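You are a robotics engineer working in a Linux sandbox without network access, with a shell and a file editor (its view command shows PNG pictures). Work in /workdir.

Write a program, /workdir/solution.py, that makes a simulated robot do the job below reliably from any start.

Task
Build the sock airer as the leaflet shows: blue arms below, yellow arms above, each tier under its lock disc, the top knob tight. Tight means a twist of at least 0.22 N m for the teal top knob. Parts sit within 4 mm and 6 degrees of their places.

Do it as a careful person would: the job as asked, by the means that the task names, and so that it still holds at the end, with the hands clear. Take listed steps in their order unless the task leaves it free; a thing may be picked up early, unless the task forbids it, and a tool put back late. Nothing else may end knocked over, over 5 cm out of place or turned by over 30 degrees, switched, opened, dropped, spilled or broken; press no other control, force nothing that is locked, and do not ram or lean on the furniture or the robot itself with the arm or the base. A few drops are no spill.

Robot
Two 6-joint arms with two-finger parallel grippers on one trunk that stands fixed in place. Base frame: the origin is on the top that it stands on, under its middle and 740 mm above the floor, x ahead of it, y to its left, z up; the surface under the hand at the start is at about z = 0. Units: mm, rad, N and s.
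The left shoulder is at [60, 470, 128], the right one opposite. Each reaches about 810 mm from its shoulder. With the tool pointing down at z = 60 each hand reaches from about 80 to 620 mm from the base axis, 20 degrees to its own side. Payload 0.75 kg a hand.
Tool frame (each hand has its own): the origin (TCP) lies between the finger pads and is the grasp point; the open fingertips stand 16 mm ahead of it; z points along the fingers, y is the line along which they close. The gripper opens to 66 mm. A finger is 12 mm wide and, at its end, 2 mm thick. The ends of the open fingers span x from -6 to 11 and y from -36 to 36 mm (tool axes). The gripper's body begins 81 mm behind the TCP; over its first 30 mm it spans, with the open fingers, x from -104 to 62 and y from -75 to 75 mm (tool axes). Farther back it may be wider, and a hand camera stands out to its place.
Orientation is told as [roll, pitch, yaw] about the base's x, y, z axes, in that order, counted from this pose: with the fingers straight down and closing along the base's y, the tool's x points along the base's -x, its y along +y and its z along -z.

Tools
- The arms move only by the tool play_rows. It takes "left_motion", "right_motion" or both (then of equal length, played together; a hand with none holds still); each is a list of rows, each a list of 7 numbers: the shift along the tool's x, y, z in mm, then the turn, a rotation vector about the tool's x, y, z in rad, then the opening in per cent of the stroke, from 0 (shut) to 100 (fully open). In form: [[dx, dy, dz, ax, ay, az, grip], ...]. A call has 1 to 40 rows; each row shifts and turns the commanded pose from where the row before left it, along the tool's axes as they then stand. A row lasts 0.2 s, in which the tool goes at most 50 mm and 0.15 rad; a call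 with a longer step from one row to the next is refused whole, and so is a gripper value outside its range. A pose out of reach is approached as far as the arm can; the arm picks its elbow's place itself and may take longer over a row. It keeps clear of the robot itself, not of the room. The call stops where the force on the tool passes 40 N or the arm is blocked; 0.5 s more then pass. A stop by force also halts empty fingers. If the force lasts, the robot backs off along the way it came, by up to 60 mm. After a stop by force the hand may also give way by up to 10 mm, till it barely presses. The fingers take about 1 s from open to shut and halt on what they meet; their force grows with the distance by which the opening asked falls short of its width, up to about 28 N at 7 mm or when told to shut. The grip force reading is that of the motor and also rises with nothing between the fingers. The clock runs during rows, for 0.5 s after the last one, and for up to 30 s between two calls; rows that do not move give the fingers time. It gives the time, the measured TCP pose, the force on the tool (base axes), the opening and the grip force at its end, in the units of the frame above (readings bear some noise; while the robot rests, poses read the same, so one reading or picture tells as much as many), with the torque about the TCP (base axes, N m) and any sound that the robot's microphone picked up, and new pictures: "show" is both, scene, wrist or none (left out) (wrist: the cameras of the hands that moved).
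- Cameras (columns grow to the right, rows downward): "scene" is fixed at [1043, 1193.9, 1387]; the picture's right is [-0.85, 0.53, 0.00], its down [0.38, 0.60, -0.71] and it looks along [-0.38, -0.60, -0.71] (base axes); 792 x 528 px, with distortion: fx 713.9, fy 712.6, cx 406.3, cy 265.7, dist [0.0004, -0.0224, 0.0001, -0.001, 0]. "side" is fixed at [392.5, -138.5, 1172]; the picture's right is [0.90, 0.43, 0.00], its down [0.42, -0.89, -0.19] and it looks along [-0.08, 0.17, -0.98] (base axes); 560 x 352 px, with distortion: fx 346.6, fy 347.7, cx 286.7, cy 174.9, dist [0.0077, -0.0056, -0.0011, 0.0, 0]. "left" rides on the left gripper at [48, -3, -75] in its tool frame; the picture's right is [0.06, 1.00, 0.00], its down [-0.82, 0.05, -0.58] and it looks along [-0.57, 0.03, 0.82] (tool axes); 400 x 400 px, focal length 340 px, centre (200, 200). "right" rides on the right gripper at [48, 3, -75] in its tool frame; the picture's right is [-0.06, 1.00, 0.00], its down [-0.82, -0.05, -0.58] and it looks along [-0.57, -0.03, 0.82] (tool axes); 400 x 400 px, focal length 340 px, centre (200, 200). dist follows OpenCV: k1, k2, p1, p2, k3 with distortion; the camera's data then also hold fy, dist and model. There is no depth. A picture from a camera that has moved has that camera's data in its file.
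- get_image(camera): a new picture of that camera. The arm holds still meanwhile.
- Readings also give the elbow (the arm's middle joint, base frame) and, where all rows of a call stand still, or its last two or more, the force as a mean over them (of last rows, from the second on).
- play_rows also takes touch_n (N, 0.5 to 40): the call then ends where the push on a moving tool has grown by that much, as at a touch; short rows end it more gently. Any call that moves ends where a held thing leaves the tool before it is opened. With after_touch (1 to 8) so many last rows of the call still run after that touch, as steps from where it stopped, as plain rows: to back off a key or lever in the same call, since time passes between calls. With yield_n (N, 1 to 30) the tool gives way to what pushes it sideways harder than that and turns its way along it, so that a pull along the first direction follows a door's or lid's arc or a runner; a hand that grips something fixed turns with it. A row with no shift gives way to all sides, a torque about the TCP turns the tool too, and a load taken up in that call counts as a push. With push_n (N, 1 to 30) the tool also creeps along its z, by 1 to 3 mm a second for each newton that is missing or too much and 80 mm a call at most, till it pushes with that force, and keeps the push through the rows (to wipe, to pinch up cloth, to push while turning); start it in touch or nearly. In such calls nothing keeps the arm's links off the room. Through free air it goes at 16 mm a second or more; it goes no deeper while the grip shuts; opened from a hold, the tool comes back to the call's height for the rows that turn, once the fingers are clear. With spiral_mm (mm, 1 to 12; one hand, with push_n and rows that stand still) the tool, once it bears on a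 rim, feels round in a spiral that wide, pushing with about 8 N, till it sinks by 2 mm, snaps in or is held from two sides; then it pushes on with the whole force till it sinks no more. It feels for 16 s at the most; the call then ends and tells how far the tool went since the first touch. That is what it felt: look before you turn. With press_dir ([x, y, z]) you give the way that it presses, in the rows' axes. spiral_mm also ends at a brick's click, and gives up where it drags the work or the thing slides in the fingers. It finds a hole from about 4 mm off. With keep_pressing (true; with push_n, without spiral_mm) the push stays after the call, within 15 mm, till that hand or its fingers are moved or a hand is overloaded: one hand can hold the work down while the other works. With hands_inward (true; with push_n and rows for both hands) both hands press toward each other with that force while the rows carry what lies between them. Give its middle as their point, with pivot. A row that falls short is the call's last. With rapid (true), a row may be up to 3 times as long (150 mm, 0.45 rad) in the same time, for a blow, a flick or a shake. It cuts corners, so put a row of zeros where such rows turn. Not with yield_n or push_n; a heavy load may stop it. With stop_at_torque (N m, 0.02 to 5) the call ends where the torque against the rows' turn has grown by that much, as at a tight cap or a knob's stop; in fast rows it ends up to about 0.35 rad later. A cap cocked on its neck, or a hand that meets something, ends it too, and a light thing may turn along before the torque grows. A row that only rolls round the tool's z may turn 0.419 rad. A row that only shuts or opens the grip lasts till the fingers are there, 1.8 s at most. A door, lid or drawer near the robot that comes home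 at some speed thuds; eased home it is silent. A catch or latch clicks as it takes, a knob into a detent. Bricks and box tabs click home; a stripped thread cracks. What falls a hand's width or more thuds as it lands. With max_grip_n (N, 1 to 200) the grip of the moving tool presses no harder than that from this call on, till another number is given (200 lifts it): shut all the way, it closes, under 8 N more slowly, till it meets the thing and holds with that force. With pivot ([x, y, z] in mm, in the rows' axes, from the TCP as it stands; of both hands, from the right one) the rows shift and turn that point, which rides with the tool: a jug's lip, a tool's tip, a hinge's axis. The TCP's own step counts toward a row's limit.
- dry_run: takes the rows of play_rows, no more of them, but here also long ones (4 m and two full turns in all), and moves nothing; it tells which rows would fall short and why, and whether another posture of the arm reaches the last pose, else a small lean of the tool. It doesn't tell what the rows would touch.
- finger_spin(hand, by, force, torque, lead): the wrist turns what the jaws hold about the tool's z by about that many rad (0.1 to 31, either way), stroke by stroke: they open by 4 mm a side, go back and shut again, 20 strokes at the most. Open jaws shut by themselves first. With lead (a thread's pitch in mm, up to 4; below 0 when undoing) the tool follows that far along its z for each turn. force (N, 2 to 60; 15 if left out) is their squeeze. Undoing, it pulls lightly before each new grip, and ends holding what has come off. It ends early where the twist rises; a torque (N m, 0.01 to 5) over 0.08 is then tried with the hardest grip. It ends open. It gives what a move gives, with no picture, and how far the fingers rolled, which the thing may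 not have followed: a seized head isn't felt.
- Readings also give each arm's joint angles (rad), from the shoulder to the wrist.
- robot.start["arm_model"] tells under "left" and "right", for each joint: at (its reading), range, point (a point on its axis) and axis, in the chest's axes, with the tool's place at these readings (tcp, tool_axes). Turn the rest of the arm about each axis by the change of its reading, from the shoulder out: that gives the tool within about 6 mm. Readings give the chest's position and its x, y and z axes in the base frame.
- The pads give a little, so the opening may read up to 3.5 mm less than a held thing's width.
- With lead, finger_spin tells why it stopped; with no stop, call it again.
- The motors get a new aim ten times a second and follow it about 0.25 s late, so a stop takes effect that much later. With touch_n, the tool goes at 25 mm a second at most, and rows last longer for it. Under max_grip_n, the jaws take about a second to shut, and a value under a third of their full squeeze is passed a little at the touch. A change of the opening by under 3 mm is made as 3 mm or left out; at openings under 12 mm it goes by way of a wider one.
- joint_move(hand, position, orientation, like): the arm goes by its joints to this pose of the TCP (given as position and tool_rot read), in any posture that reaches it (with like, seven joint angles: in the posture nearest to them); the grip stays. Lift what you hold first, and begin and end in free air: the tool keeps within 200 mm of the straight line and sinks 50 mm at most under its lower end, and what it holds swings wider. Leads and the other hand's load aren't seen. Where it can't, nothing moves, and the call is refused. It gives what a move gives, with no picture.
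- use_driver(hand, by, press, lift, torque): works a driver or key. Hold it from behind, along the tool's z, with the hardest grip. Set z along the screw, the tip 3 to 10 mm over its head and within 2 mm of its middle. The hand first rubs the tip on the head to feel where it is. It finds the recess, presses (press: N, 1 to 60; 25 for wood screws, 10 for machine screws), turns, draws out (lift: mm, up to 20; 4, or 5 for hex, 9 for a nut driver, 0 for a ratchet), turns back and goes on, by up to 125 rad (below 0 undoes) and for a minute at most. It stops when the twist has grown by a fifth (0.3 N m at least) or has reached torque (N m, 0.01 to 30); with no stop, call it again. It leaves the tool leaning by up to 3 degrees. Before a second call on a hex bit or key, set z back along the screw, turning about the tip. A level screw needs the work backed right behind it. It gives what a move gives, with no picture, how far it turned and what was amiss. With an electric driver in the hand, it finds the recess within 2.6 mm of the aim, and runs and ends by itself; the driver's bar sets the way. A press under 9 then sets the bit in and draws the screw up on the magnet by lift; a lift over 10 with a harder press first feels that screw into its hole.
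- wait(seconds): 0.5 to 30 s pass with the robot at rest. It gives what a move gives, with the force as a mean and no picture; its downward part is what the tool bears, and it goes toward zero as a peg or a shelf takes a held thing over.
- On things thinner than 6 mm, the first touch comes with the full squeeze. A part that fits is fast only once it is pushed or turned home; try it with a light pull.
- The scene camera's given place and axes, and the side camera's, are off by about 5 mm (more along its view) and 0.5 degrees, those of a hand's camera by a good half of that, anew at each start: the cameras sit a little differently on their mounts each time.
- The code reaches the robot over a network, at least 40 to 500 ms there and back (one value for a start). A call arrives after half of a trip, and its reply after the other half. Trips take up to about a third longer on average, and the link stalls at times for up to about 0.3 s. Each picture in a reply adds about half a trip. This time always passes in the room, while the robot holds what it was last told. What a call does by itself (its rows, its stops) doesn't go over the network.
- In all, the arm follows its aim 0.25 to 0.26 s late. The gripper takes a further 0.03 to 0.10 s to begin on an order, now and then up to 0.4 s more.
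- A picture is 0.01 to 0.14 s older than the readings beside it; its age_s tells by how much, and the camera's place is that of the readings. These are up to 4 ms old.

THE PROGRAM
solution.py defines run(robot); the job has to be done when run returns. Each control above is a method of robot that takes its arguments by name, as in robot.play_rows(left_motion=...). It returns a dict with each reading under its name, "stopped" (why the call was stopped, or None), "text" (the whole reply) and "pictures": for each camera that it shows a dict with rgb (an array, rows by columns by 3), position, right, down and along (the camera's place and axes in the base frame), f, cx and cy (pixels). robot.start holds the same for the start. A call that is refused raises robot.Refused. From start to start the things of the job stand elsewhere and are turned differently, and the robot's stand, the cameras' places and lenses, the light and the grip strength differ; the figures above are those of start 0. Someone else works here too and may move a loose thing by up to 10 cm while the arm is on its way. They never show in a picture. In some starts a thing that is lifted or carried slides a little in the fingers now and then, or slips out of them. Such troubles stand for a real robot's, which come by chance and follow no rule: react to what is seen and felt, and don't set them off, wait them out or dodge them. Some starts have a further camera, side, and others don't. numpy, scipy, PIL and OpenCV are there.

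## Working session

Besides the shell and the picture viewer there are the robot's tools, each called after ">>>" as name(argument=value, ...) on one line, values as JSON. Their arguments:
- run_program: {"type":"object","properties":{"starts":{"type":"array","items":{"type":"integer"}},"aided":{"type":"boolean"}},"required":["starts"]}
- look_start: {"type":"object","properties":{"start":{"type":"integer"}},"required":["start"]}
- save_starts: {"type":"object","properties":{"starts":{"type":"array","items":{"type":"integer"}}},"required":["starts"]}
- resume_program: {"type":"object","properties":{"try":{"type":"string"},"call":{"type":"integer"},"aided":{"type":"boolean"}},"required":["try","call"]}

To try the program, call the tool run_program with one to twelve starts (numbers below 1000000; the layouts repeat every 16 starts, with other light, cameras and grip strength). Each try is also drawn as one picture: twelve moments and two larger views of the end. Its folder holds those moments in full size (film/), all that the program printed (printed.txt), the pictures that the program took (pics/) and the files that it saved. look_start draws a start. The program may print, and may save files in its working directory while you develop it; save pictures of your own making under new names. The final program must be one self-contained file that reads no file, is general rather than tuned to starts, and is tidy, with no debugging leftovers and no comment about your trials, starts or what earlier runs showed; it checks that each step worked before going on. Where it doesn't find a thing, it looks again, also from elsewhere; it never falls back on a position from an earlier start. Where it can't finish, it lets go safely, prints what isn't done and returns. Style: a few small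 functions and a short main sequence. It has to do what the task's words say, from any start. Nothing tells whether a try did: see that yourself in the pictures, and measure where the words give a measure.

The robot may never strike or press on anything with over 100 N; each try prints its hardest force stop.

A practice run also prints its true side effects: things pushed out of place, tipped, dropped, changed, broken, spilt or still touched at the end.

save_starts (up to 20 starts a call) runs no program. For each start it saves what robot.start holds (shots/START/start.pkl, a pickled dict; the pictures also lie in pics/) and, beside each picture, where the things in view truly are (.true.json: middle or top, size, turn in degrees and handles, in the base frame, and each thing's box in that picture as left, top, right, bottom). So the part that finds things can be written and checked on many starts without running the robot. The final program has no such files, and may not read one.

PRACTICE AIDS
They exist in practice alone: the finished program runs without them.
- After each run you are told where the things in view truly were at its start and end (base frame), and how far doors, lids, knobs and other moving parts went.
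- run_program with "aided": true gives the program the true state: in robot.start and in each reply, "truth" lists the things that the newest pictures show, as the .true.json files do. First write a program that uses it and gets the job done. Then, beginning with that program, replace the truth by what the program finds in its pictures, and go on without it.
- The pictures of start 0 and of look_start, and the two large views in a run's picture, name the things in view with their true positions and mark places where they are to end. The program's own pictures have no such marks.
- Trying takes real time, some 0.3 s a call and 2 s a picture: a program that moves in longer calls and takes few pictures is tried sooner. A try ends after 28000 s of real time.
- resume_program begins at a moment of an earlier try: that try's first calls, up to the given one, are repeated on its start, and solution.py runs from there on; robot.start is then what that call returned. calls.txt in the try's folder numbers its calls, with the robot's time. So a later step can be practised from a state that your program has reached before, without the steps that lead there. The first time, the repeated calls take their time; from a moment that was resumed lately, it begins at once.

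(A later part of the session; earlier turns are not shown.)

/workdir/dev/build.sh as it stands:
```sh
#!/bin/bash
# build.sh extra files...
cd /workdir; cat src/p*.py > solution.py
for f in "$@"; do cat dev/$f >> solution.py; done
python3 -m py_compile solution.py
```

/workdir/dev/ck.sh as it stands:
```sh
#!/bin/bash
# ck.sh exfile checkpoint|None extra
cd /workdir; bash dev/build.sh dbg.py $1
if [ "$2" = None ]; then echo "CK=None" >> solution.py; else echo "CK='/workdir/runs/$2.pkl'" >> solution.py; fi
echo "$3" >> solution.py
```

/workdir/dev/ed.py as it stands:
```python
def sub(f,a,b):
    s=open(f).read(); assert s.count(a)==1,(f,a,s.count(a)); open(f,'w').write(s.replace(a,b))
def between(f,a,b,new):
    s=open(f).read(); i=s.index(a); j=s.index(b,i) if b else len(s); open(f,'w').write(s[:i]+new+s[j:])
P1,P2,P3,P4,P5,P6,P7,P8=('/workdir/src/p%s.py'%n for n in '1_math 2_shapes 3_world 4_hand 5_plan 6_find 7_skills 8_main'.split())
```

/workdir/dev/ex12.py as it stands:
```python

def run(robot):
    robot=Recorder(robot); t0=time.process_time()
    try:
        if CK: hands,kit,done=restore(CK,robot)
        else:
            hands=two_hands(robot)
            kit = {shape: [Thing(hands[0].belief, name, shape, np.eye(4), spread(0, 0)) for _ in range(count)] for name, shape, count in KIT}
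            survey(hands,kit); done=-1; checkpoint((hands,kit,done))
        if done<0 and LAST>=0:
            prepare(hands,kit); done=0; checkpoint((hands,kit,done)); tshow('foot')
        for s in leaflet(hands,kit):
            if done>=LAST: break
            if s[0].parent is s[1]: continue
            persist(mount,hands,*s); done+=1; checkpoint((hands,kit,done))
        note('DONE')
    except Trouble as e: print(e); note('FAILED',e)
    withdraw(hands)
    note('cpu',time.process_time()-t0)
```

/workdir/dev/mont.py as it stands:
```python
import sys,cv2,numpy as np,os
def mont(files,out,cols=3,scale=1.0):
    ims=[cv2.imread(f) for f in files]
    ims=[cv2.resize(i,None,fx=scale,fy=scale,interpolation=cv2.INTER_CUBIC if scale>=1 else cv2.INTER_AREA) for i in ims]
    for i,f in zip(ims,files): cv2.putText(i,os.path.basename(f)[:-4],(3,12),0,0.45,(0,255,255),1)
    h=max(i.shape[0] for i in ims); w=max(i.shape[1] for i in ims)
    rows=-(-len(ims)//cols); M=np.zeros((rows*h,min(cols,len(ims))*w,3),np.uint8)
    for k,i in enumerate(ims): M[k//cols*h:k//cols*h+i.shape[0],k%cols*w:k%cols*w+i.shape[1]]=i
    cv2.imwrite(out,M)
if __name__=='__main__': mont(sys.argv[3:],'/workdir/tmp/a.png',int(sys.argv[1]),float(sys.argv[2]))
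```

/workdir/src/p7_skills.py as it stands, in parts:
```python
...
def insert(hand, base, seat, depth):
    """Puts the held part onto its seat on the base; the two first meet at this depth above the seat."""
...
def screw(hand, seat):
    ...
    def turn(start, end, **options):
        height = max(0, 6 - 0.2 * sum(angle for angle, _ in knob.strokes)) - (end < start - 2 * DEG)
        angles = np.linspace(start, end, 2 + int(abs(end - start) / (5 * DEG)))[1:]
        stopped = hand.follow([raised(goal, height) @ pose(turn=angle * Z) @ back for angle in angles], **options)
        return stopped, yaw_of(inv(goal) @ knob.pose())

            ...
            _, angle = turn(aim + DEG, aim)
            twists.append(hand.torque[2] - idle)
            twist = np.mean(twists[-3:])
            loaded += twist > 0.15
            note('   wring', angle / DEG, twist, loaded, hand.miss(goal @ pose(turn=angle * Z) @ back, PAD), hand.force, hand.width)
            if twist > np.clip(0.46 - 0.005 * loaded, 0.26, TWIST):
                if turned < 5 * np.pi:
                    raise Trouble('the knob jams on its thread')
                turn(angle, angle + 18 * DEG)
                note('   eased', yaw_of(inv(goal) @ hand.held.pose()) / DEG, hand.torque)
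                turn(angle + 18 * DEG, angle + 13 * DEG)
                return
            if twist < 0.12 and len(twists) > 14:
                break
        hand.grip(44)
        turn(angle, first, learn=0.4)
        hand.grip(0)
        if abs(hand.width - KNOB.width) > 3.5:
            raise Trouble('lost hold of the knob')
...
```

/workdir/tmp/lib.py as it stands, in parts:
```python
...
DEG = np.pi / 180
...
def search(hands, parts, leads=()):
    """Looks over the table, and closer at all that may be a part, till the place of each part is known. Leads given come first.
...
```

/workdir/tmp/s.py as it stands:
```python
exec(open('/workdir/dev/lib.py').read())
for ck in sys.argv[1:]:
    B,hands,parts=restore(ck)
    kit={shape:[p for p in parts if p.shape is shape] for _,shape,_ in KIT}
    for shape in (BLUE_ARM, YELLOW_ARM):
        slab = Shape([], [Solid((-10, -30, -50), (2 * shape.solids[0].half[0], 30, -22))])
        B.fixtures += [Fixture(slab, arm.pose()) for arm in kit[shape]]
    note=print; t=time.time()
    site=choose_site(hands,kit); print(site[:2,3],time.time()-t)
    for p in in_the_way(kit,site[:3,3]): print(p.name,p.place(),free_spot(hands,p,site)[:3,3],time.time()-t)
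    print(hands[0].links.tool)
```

View /workdir/tmp/a.png

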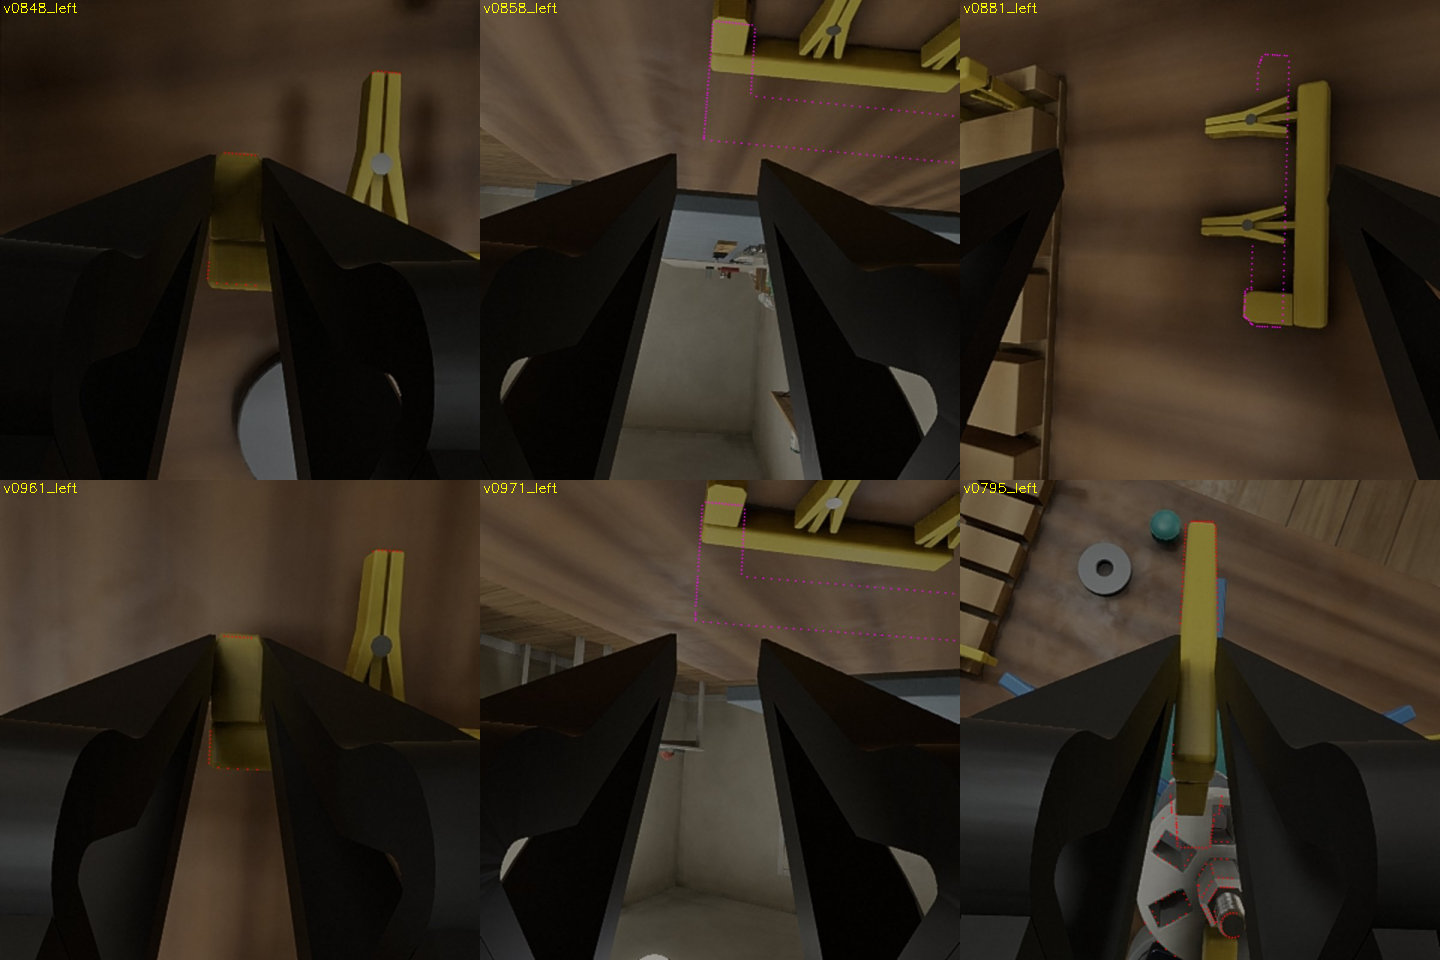

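```bash
cd /workdir && cat > dev/pics.py <<'EOF'
import sys,glob,os,re; sys.path.insert(0,'/workdir/dev')
from mont import mont
d='/workdir/runs/'+sys.argv[1]
files=sorted(glob.glob(d+'/pics/*.png'),key=lambda f:int(os.path.basename(f).split('_')[0]))
files=[f for f in files if not os.path.basename(f).startswith('000')]
calls=[int(l.split()[0]) for l in open(d+'/calls.txt') if 'get_image' in l]
m=dict(zip(calls,files)); print(len(calls),len(files))
mont([m[int(c)] for c in sys.argv[4:]],'/workdir/tmp/a.png',int(sys.argv[2]),float(sys.argv[3]))
EOF
python3 dev/pics.py 036_start62 3 1.1 535 538 550 554 569 580
```

```text
425 425
```

View /workdir/tmp/a.png

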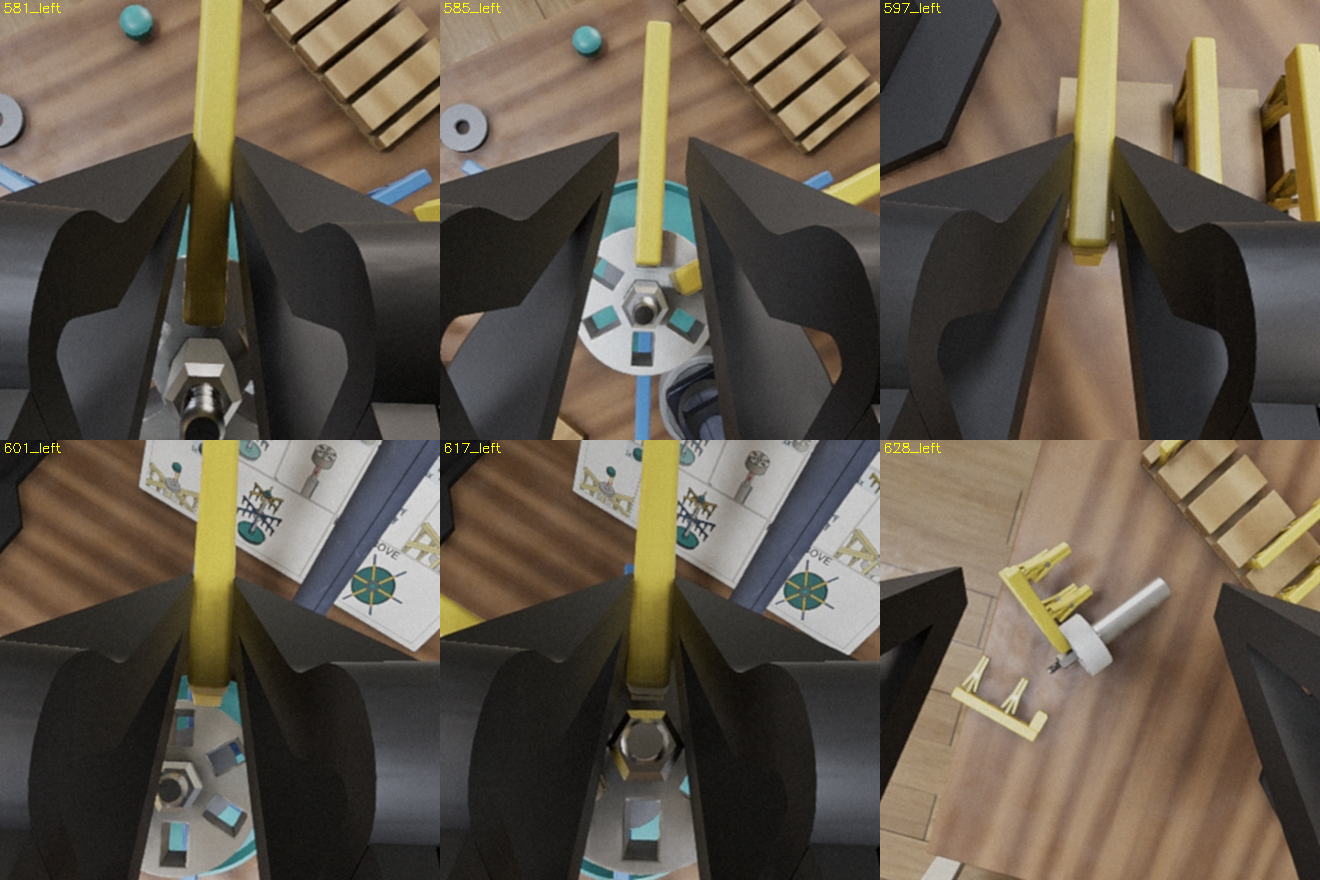

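```bash
cd /workdir && awk '$2>880 && $2<1330' runs/036_start67/calls.txt | awk '{printf "%s%s%s ", $1,substr($4,1,1),($4=="get_image")?"@"int($2):""}' | fold -w 220; python3 dev/mont.py 4 0.42 runs/036_start67/film/0[4-9]*.png runs/036_start67/film/1*.png
```

```text
360p 361p 362g@883 363p 364p 365p 366p 367p 368p 369p 370p 371p 372p 373g@899 374p 375p 376g@903 377p 378g@908 379p 380g@910 381p 382p 383p 384p 385g@916 386p 387g@923 388p 389p 390p 391p 392p 393p 394p 395p 396p 397p 39
8g@941 399p 400p 401g@945 402p 403p 404g@954 405p 406g@956 407p 408p 409p 410p 411p 412g@964 413p 414p 415g@973 416p 417p 418p 419p 420p 421p 422p 423p 424p 425p 426p 427p 428g@996 429p 430p 431g@1001 432p 433p 434g@1007
 435p 436p 437g@1010 438p 439p 440p 441p 442g@1017 443p 444p 445g@1030 446p 447p 448p 449p 450p 451p 452p 453p 454g@1043 455p 456p 457g@1048 458p 459p 460g@1061 461p 462g@1063 463p 464p 465p 466p 467p 468g@1072 469p 470p
 471g@1086 472p 473p 474p 475p 476p 477p 478p 479p 480p 481g@1100 482p 483p 484g@1106 485p 486p 487p 488g@1117 489p 490p 491g@1121 492p 493p 494p 495p 496g@1128 497p 498p 499p 500p 501g@1144 502p 503p 504p 505p 506p 507p
 508p 509p 510p 511p 512p 513g@1163 514p 515p 516g@1168 517p 518p 519p 520g@1181 521p 522g@1183 523p 524p 525p 526p 527g@1190 528p 529p 530p 531g@1200 532p 533p 534p 535p 536p 537p 538p 539p 540p 541p 542p 543g@1219 544p
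 545p 546g@1224 547p 548p 549g@1234 550p 551g@1236 552p 553p 554p 555p 556g@1242 557p 558p 559g@1249 560p 561p 562p 563p 564p 565p 566p 567p 568p 569p 570p 571p 572p 573g@1278 574p 575p 576p 577p 578p 579p 580p 581p 582p
 583p 584p 585p 586p 587g@1307 588p 589p 590p 591p 592p 593p 594p 595p 596p 597p 
```

View /workdir/tmp/a.png

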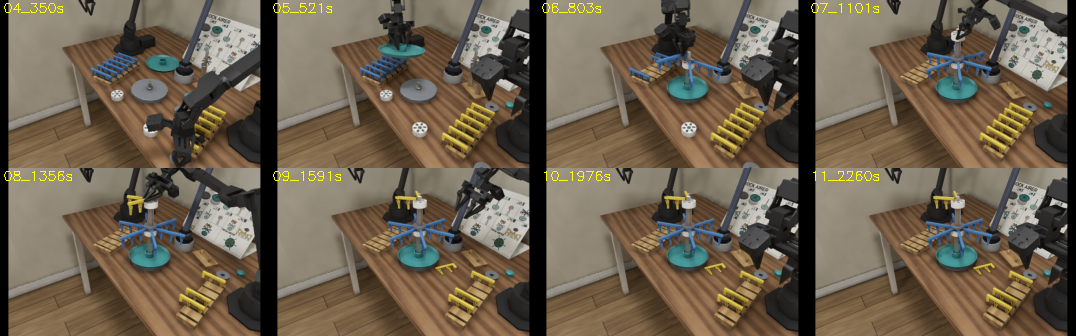

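```bash
cd /workdir && python3 dev/pics.py 036_start67 4 0.95 501 513 531 543 546 559 573 587
```

```text
205 205
```

View /workdir/tmp/a.png

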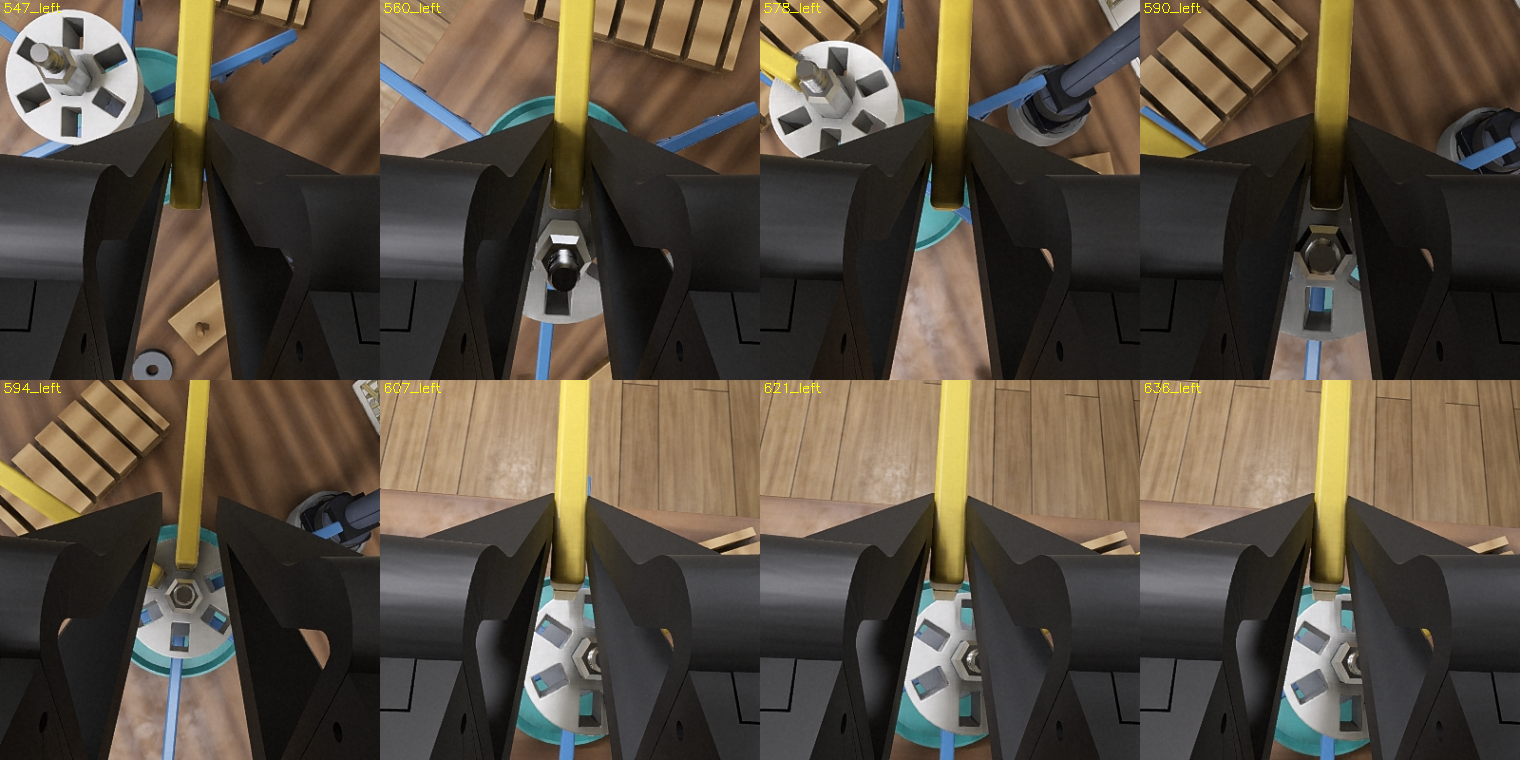

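```bash
cd /workdir && python3 - <<'EOF'
import sys; sys.path.insert(0,'dev')
from ed import *
sub(P7,"turn(angle, angle + 18 * DEG)","turn(angle, angle + 22 * DEG)")
sub(P7,"turn(angle + 18 * DEG, angle + 13 * DEG)","turn(angle + 22 * DEG, angle + 15 * DEG)")
EOF
cat > tmp/w1.py <<'EOF'
import glob,re,sys,numpy as np
rows=[]
for f in sorted(sum([glob.glob('runs/%s*/notes.txt'%p) for p in sys.argv[1:]],[])):
    cur=None
    for l in open(f):
        m=re.search(r'PLAN (\w+ \w+|\w+) (left|right) ([\d.e-]+) \[(.*?)\] ([\d.e-]+)',l)
        if m: cur=dict(f=f[5:16],n=l.split()[0],name=m[1],side=m[2],cost=float(m[3]),out=float(m[4].split()[0]),lean=round(float(m[5])),w=[],peek=None); rows.append(cur)
        elif cur is None: continue
        elif 'WRIGGLE' in l: cur['w'].append(l.split('WRIGGLE')[1].split(']')[0].strip())
        elif ' peek ' in l: cur['peek']=l.split('peek')[1].strip()[:26]
        elif 'SEATED' in l: cur['att']=int(l.split()[-1])
arms=[r for r in rows if 'arm' in r['name']]
for name in('blue arm','yellow arm'):
    for lean in sorted({r['lean'] for r in arms}):
        a=[r for r in arms if r['name']==name and r['lean']==lean]
        if a: print(name,lean,len(a),'wriggled',sum(bool(r['w']) for r in a),'retried',sum(r.get('att',0)>0 for r in a))
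for r in rows:
    if r['w'] and r['name']!='knob': print(r['f'],r['n'],r['name'],r['side'],r['lean'],round(r['out']),r['peek'],r.get('att'),r['w'][:3])
EOF
python3 tmp/w1.py 030 033 | cut -c1-200; bash dev/ck.sh ex12.py None "LAST=20"
```

```text
blue arm 0 10 wriggled 1 retried 0
blue arm 10 56 wriggled 0 retried 0
blue arm 20 71 wriggled 3 retried 0
blue arm 30 10 wriggled 0 retried 0
blue arm 50 1 wriggled 0 retried 0
blue arm 55 1 wriggled 0 retried 0
blue arm 90 5 wriggled 0 retried 0
yellow arm 10 5 wriggled 0 retried 0
yellow arm 20 70 wriggled 0 retried 1
yellow arm 30 44 wriggled 2 retried 1
yellow arm 40 24 wriggled 0 retried 0
yellow arm 45 1 wriggled 0 retried 0
yellow arm 50 6 wriggled 0 retried 0
yellow arm 55 2 wriggled 0 retried 0
030_start32 [160] hub right 20 -7 [-30.  40.   0.] 1.0 1 ['55.8 [-1.32 -0.61  4.87', '54.7 [-0.25 -0.28  5.44', '54.1 [-1.47 -0.    3.73']
030_start32 [513] yellow arm left 30 7 [-60. -50.   0.] 1.0 0 ['15.2 [-0.07  0.47 -0.47']
030_start35 [433] blue arm right 0 13 [-30. -50.  20.] 1.0 0 ['0.4 [-0.73 -0.96 -0.4']
030_start39 [446] short pole left 20 0 [-20. -10.   0.] 1.0 1 ['22.6 [1.45 1.06 5.99', '22.5 [ 2.   -0.23  6.05', '22.6 [ 1.93 -0.11  5.92']
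030_start41 [580] yellow arm left 30 7 [-60.  40.  20.] 1.0 1 ['14.2 [1.71 1.35 5.73', '13.9 [1.77 1.25 5.89', '13.8 [2.49 0.15 5.36']
033_start39 [290] blue arm right 20 9 [-60.  40.  20.] 1.0 0 ['14.5 [-0.17  0.39  0.43']
033_start51 [440] short pole left 30 7 [30.  0.  0.] 1.0 0 ['22.2 [-0.43  1.1  -2.17']
033_start52 [302] blue arm right 20 15 [ 30. -40.   0.] 0.8214285 0 ['14.8 [2.75 2.12 2.38']
033_start52 [336] blue arm right 20 9 [-60. -40.  20.] 1.0 0 ['14.6 [ 2.4  -0.04 -0.67']
033_start57 [435] hub right 30 8 [-30.  40.   0.] 1.0 0 ['22.8 [-0.76  0.68  0.86', '4.7 [-0.11  0.02 -0.9']
```

>>> run_program(starts=[62,67], aided=true)

```text
start 62: the program ran to its end; ended at 1652 s after 759 calls; force stops 0; side effects: none; picture: runs/037_start62/film.png
truly, at the start (base frame, mm): airer foot middle [220.0, -50.0, 31.0], turned 90.0 degrees; teal drip dish middle [34.0, -264.0, 15.0], turned -90.0 degrees; long airer pole middle [41.0, 182.0, 111.0], turned 113.0 degrees; white hub middle [367.0, -127.0, 12.0], turned 178.0 degrees; long blue arm middle [435.0, -268.0, 33.0], turned 102.0 degrees; long blue arm middle [392.0, -277.0, 33.0], turned 102.0 degrees; long blue arm middle [349.0, -286.0, 33.0], turned 102.0 degrees; long blue arm middle [306.0, -294.0, 33.0], turned 102.0 degrees; long blue arm middle [263.0, -303.0, 33.0], turned 102.0 degrees; long blue arm middle [220.0, -312.0, 33.0], turned 102.0 degrees; grey lock disc middle [241.0, 100.0, 5.0], turned -126.0 degrees; short airer pole middle [13.0, 246.0, 88.0], turned 113.0 degrees; white hub middle [453.0, 6.0, 12.0], turned -159.0 degrees; short yellow arm middle [348.0, 198.0, 33.0], turned 59.0 degrees; short yellow arm middle [310.0, 221.0, 33.0], turned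 59.0 degrees; short yellow arm middle [272.0, 243.0, 33.0], turned 59.0 degrees
truly, at the end (base frame, mm): airer foot middle [182.0, -16.0, 31.0], turned 91.0 degrees; teal drip dish middle [183.0, -16.0, 37.0], turned 106.0 degrees; long airer pole middle [182.0, -16.0, 129.0], turned 31.0 degrees; white hub middle [182.0, -16.0, 161.0], turned -150.0 degrees; long blue arm middle [183.0, -101.0, 156.0], turned -90.0 degrees; long blue arm middle [109.0, -59.0, 156.0], turned -150.0 degrees; long blue arm middle [256.0, -58.0, 156.0], turned -30.0 degrees; long blue arm middle [108.0, 26.0, 156.0], turned 150.0 degrees; long blue arm middle [255.0, 27.0, 156.0], turned 30.0 degrees; long blue arm middle [181.0, 69.0, 156.0], turned 90.0 degrees; grey lock disc middle [182.0, -15.0, 190.0], turned -4.0 degrees; short airer pole middle [182.0, -16.0, 267.0], turned 30.0 degrees; white hub middle [182.0, -16.0, 292.0], turned -150.0 degrees; short yellow arm middle [236.0, 15.0, 289.0], turned 31.0 degrees; short yellow arm middle [183.0, -78.0, 289.0], turned -90.0 degrees; short yellow arm middle [128.0, 14.0, 289.0], turned 150.0 degrees

start 67: the program ran to its end; ended at 2187 s after 899 calls; force stops 0; side effects: sa pole2 on the floor; picture: runs/037_start67/film.png
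truly, at the start (base frame, mm): airer foot middle [222.0, 1.0, 31.0], turned 180.0 degrees; teal drip dish middle [-1.0, -184.0, 15.0], turned 82.0 degrees; long airer pole middle [-16.0, 110.0, 111.0], turned 75.0 degrees; white hub middle [375.0, -45.0, 12.0], turned 153.0 degrees; long blue arm middle [380.0, -209.0, 33.0], turned 112.0 degrees; long blue arm middle [339.0, -225.0, 33.0], turned 112.0 degrees; long blue arm middle [299.0, -242.0, 33.0], turned 112.0 degrees; long blue arm middle [258.0, -258.0, 33.0], turned 112.0 degrees; long blue arm middle [217.0, -274.0, 33.0], turned 112.0 degrees; long blue arm middle [176.0, -291.0, 33.0], turned 112.0 degrees; grey lock disc middle [365.0, 53.0, 5.0], turned 77.0 degrees; short airer pole middle [2.0, 178.0, 88.0], turned 75.0 degrees; white hub middle [378.0, 150.0, 12.0], turned 62.0 degrees; short yellow arm middle [318.0, 358.0, 33.0], turned 107.0 degrees; short yellow arm middle [276.0, 345.0, 33.0], turned 107.0 degrees; short yellow arm middle [233.0, 333.0, 33.0], turned 107.0 degrees
truly, at the end (base frame, mm): airer foot middle [222.0, 1.0, 31.0], turned 180.0 degrees; teal drip dish middle [222.0, 1.0, 37.0], turned -21.0 degrees; long airer pole middle [222.0, 2.0, 129.0], turned -179.0 degrees; white hub middle [222.0, 1.0, 161.0], turned -119.0 degrees; long blue arm middle [137.0, 1.0, 156.0], turned -179.0 degrees; long blue arm middle [179.0, 74.0, 156.0], turned 121.0 degrees; long blue arm middle [263.0, 75.0, 156.0], turned 61.0 degrees; long blue arm middle [307.0, 2.0, 156.0], turned 0.0 degrees; long blue arm middle [265.0, -71.0, 156.0], turned -59.0 degrees; long blue arm middle [180.0, -72.0, 156.0], turned -119.0 degrees; grey lock disc middle [222.0, 1.0, 191.0], turned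 -31.0 degrees; short airer pole middle [768.0, 63.0, -727.0], turned 81.0 degrees; white hub middle [408.0, 59.0, 12.0], turned -135.0 degrees; short yellow arm middle [363.0, 177.0, 10.0], turned -69.0 degrees; short yellow arm middle [276.0, 345.0, 33.0], turned 107.0 degrees; short yellow arm middle [233.0, 333.0, 33.0], turned 107.0 degrees
Trouble: the hub is not where it was
Trouble: the yellow arm is not where it was put
Trouble: the hub is not where it was
Trouble: no free way for the left hand
Trouble: the hub is not where it was
Trouble: the hub is not where it was
Trouble: the hub is not where it was
Trouble: the yellow arm is not where it was put
Trouble: the hub is not where it was
Trouble: the hub is not where it was
gave up on the yellow arm
```

```bash
cd /workdir && f=runs/037_start67/notes.txt; n=$(grep -n 'TROUBLE' $f | head -1 | cut -d: -f1); m=$(grep -n 'PLAN short pole' $f | head -1 | cut -d: -f1); sed -n "${m},$((n+1))p" $f | grep -vE 'reach [0-9]|lifted|at grasp|CHECKP' | cut -c1-250 | sed 's/\(\.[0-9][0-9]\)[0-9]*/\1/g' | tail -88; grep ' site ' $f | cut -c1-150
```

```text
[490] PLAN yellow arm left 2.06 [ 7.4   0.   13.39] 29.99 [ 0.87 -0.    0.5 ]
[494] see left yellow arm(0.99,88,0.7mm,0.2d)
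[496] see left yellow arm(1.00,76,0.5mm,0.1d)
[501] see left yellow arm(0.97,40,0.2mm,0.2d)
[501] HOLD yellow arm [0.21 0.02 0.1 ] [-0.03  0.01  0.19]
[501] peek [-60. -50.   0.] 0.97
[506] see left yellow arm(1.00,40,0.2mm,0.0d)
[506] HOLD yellow arm [ 0.14 -0.04  0.06] [-0.01  0.03 -0.01]
[506] see left hub(0.79,131,0.8mm,0.1d)
[506] see left short pole(0.93,90,0.4mm,0.2d)
[509]    stage 35.5 [ 0.48  1.15 -0.95]
[510]    stage 29.5 [-0.26  1.07 -0.2 ]
[512]    stage 24.0 [-0.16  0.24 -0.29]
[513]    stage 15.7 [ 0.05 -0.25 -0.03] [ 3.2 -6.1  2.6]
[514]    stage 7.7 [ 0.21  0.29 -1.09] [ 2.6 -5.8  2.3]
[515]    stage -1.4 [-0.17  0.91  1.38] [ 1.6 -4.2  2.2]
[516]    stage -3.0 [0.33 0.14 2.67] [ 1.7 -5.7  4.7]
[517] see left yellow arm(0.90,39,0.1mm,0.1d)
[517] HOLD yellow arm [-0.03 -0.03 -0.03] [-0.01  0.06  0.01]
[517] SEATED yellow arm -0.83 0
[520] see left yellow arm(0.98,72,1.2mm,0.8d) hub(0.76,67,0.7mm,0.3d) short pole(0.80,89,0.9mm,0.1d)
[520] RESULT yellow arm [ 0.53 -0.03  0.04] [-0.    0.6  -0.24]
[520] PLAN yellow arm left 1.73 [ 5.99  0.   11.76] 40.00 [ 0.77 -0.    0.64]
[523] see left yellow arm(0.92,108,1.5mm,0.2d)
[525] see left yellow arm(0.92,90,0.4mm,0.1d)
[531] see left yellow arm(0.93,47,0.3mm,0.3d)
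[531] HOLD yellow arm [-0.19  0.05 -0.16] [-0.19 -0.    0.22]
[531] peek [-60. -50.   0.] 0.82
[535] see left yellow arm(0.98,48,0.5mm,0.2d)
[535] HOLD yellow arm [0.37 0.01 0.28] [-0.04 -0.23 -0.04]
[535] see left hub(0.77,100,0.4mm,0.3d)
[535] see left short pole(0.82,84,0.2mm,0.1d)
[538]    stage 35.5 [ 0.52  0.69 -2.75]
[539]    stage 29.5 [ 0.26  0.63 -0.98]
[540]    stage 24.0 [ 0.35  0.19 -0.32]
[541]    stage 15.7 [-0.33  0.76  0.6 ] [ 3.1 -4.1  2.1]
[542]    stage 7.7 [-0.32  0.54  0.88] [ 2.6 -4.9  2.6]
[543]    stage -0.3 [-0.54 -0.06  1.66] [ 3.8 -5.3  3.1]
[544]    stage -3.0 [0.48 0.03 3.86] [ 2.9 -4.2  4.7]
[545] see left yellow arm(0.93,37,1.0mm,0.1d)
[545] HOLD yellow arm [ 0.83 -0.01  0.6 ] [-0.06 -0.01  0.04]
[545] SEATED yellow arm 0.44 0
[548] see left yellow arm(0.96,87,2.0mm,0.6d) hub(0.67,67,2.0mm,0.1d) short pole(0.96,88,1.9mm,0.1d)
[548] RESULT yellow arm [-0.08  0.06 -0.02] [-0.01  0.43  0.15]
[548] PLAN yellow arm left 2.56 [4.88 0.   9.92] 50.0 [ 0.64 -0.    0.77]
[551] see left yellow arm(0.91,111,1.3mm,0.2d)
[553] see left yellow arm(0.96,108,0.2mm,0.1d)
[558] see left yellow arm(0.92,65,0.6mm,0.2d)
[558] HOLD yellow arm [-0.46 -0.04 -0.44] [0.04 0.09 0.17]
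[558] peek [20. 10.  0.] 0.57
[561] see left yellow arm(0.97,63,0.5mm,0.5d)
[561] HOLD yellow arm [ 0.4  -0.01  0.32] [-0.06 -0.5  -0.12]
[561] see left hub(0.67,69,1.2mm,0.1d)
[561] see left hub(0.62,64,1.5mm,0.2d)
[561] see left short pole(0.85,60,0.5mm,0.2d)
[563]    stage 35.5 [1.86 1.49 0.18]
[564]    stage 29.5 [ 0.24  0.46 -0.92]
[566]    stage 24.0 [-0.19  0.67 -0.71]
[567]    stage 15.3 [-0.08 -0.34  1.07] [ 1.  -8.3  2.8]
[568]    stage 7.3 [ 0.2  -0.83  0.86] [-0.3 -8.   2.6]
[569]    stage -0.7 [0.11 0.71 6.8 ] [ 0.4 -5.3  5.1]
[570]    WRIGGLE 0.1 [1.12 0.71 4.62] [0.5 4.5 0.8]
[571]    WRIGGLE -1.3 [1.16 0.24 5.69] [0.3 4.1 2.4]
[572]    WRIGGLE -1.6 [1.1  0.64 5.99] [0.5 4.1 1.9]
[573] peek [20. 10.  0.] 0.55
[575] see left yellow arm(0.97,63,0.3mm,0.9d)
[575] HOLD yellow arm [-0.   -0.   -0.07] [-0.03 -0.86  0.04]
[575] see left hub(0.64,69,1.8mm,0.4d)
[575] see left hub(0.62,64,1.6mm,0.6d)
[575] see left short pole(0.87,51,0.3mm,0.2d)
[577]    stage 35.5 [-0.17  0.12  0.51]
[578]    stage 29.5 [0.77 0.39 0.81]
[580]    stage 24.0 [ 0.35  0.33 -1.66]
[581]    stage 14.3 [-0.48 -0.39 -0.55] [-0.2 -6.8  3.2]
[582]    stage 5.8 [-0.31 -0.01  1.38] [ 0.8 -3.7  1. ]
[583]    stage -3.0 [0.13 1.72 9.83] [-0.4 -5.9  6.8]
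[584]    WRIGGLE 0.8 [0.65 0.85 4.38] [0.3 4.3 0.4]
[585]    stage -3.0 [ 1.94 -0.33  7.41] [-0.8 -5.2 11.9]
[586]    WRIGGLE -1.6 [ 0.87 -0.3   6.18] [0.8 3.  2.3]
[587]    WRIGGLE -1.4 [1.13 0.07 5.91] [0.2 4.7 2.7]
[588] peek [20. 10. 20.] 0.65
[590] see left yellow arm(0.98,49,2.6mm,9.3d)
[590] HOLD yellow arm [-0.39  0.02 -0.33] [-0.01  9.28 -0.01]
[590] see left !hub(0.26,79,0.0mm,0.0d)
[590] see left !hub(0.37,67,0.0mm,0.0d)
[590] see left !short pole(0.17,79,0.0mm,0.0d)
[590] TROUBLE the hub is not where it was
[590]    truth [('airer foo', [222.0, 1.0, 31.0], 180.0, 0), ('teal drip', [223.0, 2.0, 37.0], -24.0, 0), ('long aire', [222.0, 2.0, 129.0], -179.0, 0), ('white hub', [222.0, 2.0, 161.0], -119.0, 0), ('long blue', [137.0, 1.0, 156.0], -179.0, 2), ('l
[59] site [216.17   1.46] -1 [1.2 0.1 0.  0.9 0.9 0.8 0.6 0.6 0.9 0.4 2.2 1.7 2.5 1.9 1.  1.5] 17.224263887237246
[59] site [175. -40.] 30 [ 0.9  0.1  0.1  0.7  0.7  0.6  0.6  0.6  0.8  0.5  2.   2.1 12.  12.   1.2  1.1] 36.01446339097402
[59] site [175. -10.] 30 [0.9 0.1 0.  0.9 0.7 0.7 0.6 0.6 0.8 0.4 1.7 1.7 2.6 1.9 2.  1.5] 17.20327070519817
[59] site [175.  20.] 30 [1.2 0.1 0.  1.  1.  0.9 0.6 0.6 0.9 0.3 1.7 1.3 1.8 1.4 1.6 1.4] 15.772445449991285
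[59] site [175.  50.] 30 [1.2 0.1 0.  1.2 1.1 1.4 0.7 0.6 1.  0.2 1.3 1.2 1.4 2.3 0.9 1.4] 15.967381082924861
[59] site [175.  80.] 30 [1.2 0.1 0.  1.7 1.4 2.  1.3 0.7 1.1 0.2 1.2 1.6 1.3 2.3 0.8 1.3] 18.08288998431988
[59] site [205. -40.] 30 [ 0.9  0.1  0.1  0.7  0.7  0.6  0.6  0.7  0.7  0.7  1.9  2.3 12.  12.   1.2  1. ] 36.17628350524938
[59] site [205. -10.] 30 [ 1.2  0.1  0.1  0.9  0.9  0.7  0.6  0.6  0.7  0.6  1.6  1.7 12.  12.   0.9  0.9] 35.366376805930926
[59] site [205.  20.] 30 [1.2 0.1 0.  1.1 1.1 1.1 0.6 0.6 0.8 0.3 1.5 1.3 2.3 1.9 1.6 0.9] 16.37146027378593
[59] site [205.  50.] 30 [1.2 0.1 0.  1.3 1.2 1.5 1.  0.6 0.8 0.2 1.4 1.2 1.5 1.6 1.5 0.8] 16.00373139818053
[59] site [205.  80.] 30 [1.2 0.2 0.  1.6 1.5 2.6 1.9 0.7 0.9 0.2 1.3 1.1 2.2 2.3 0.7 0.8] 19.104815459622902
```

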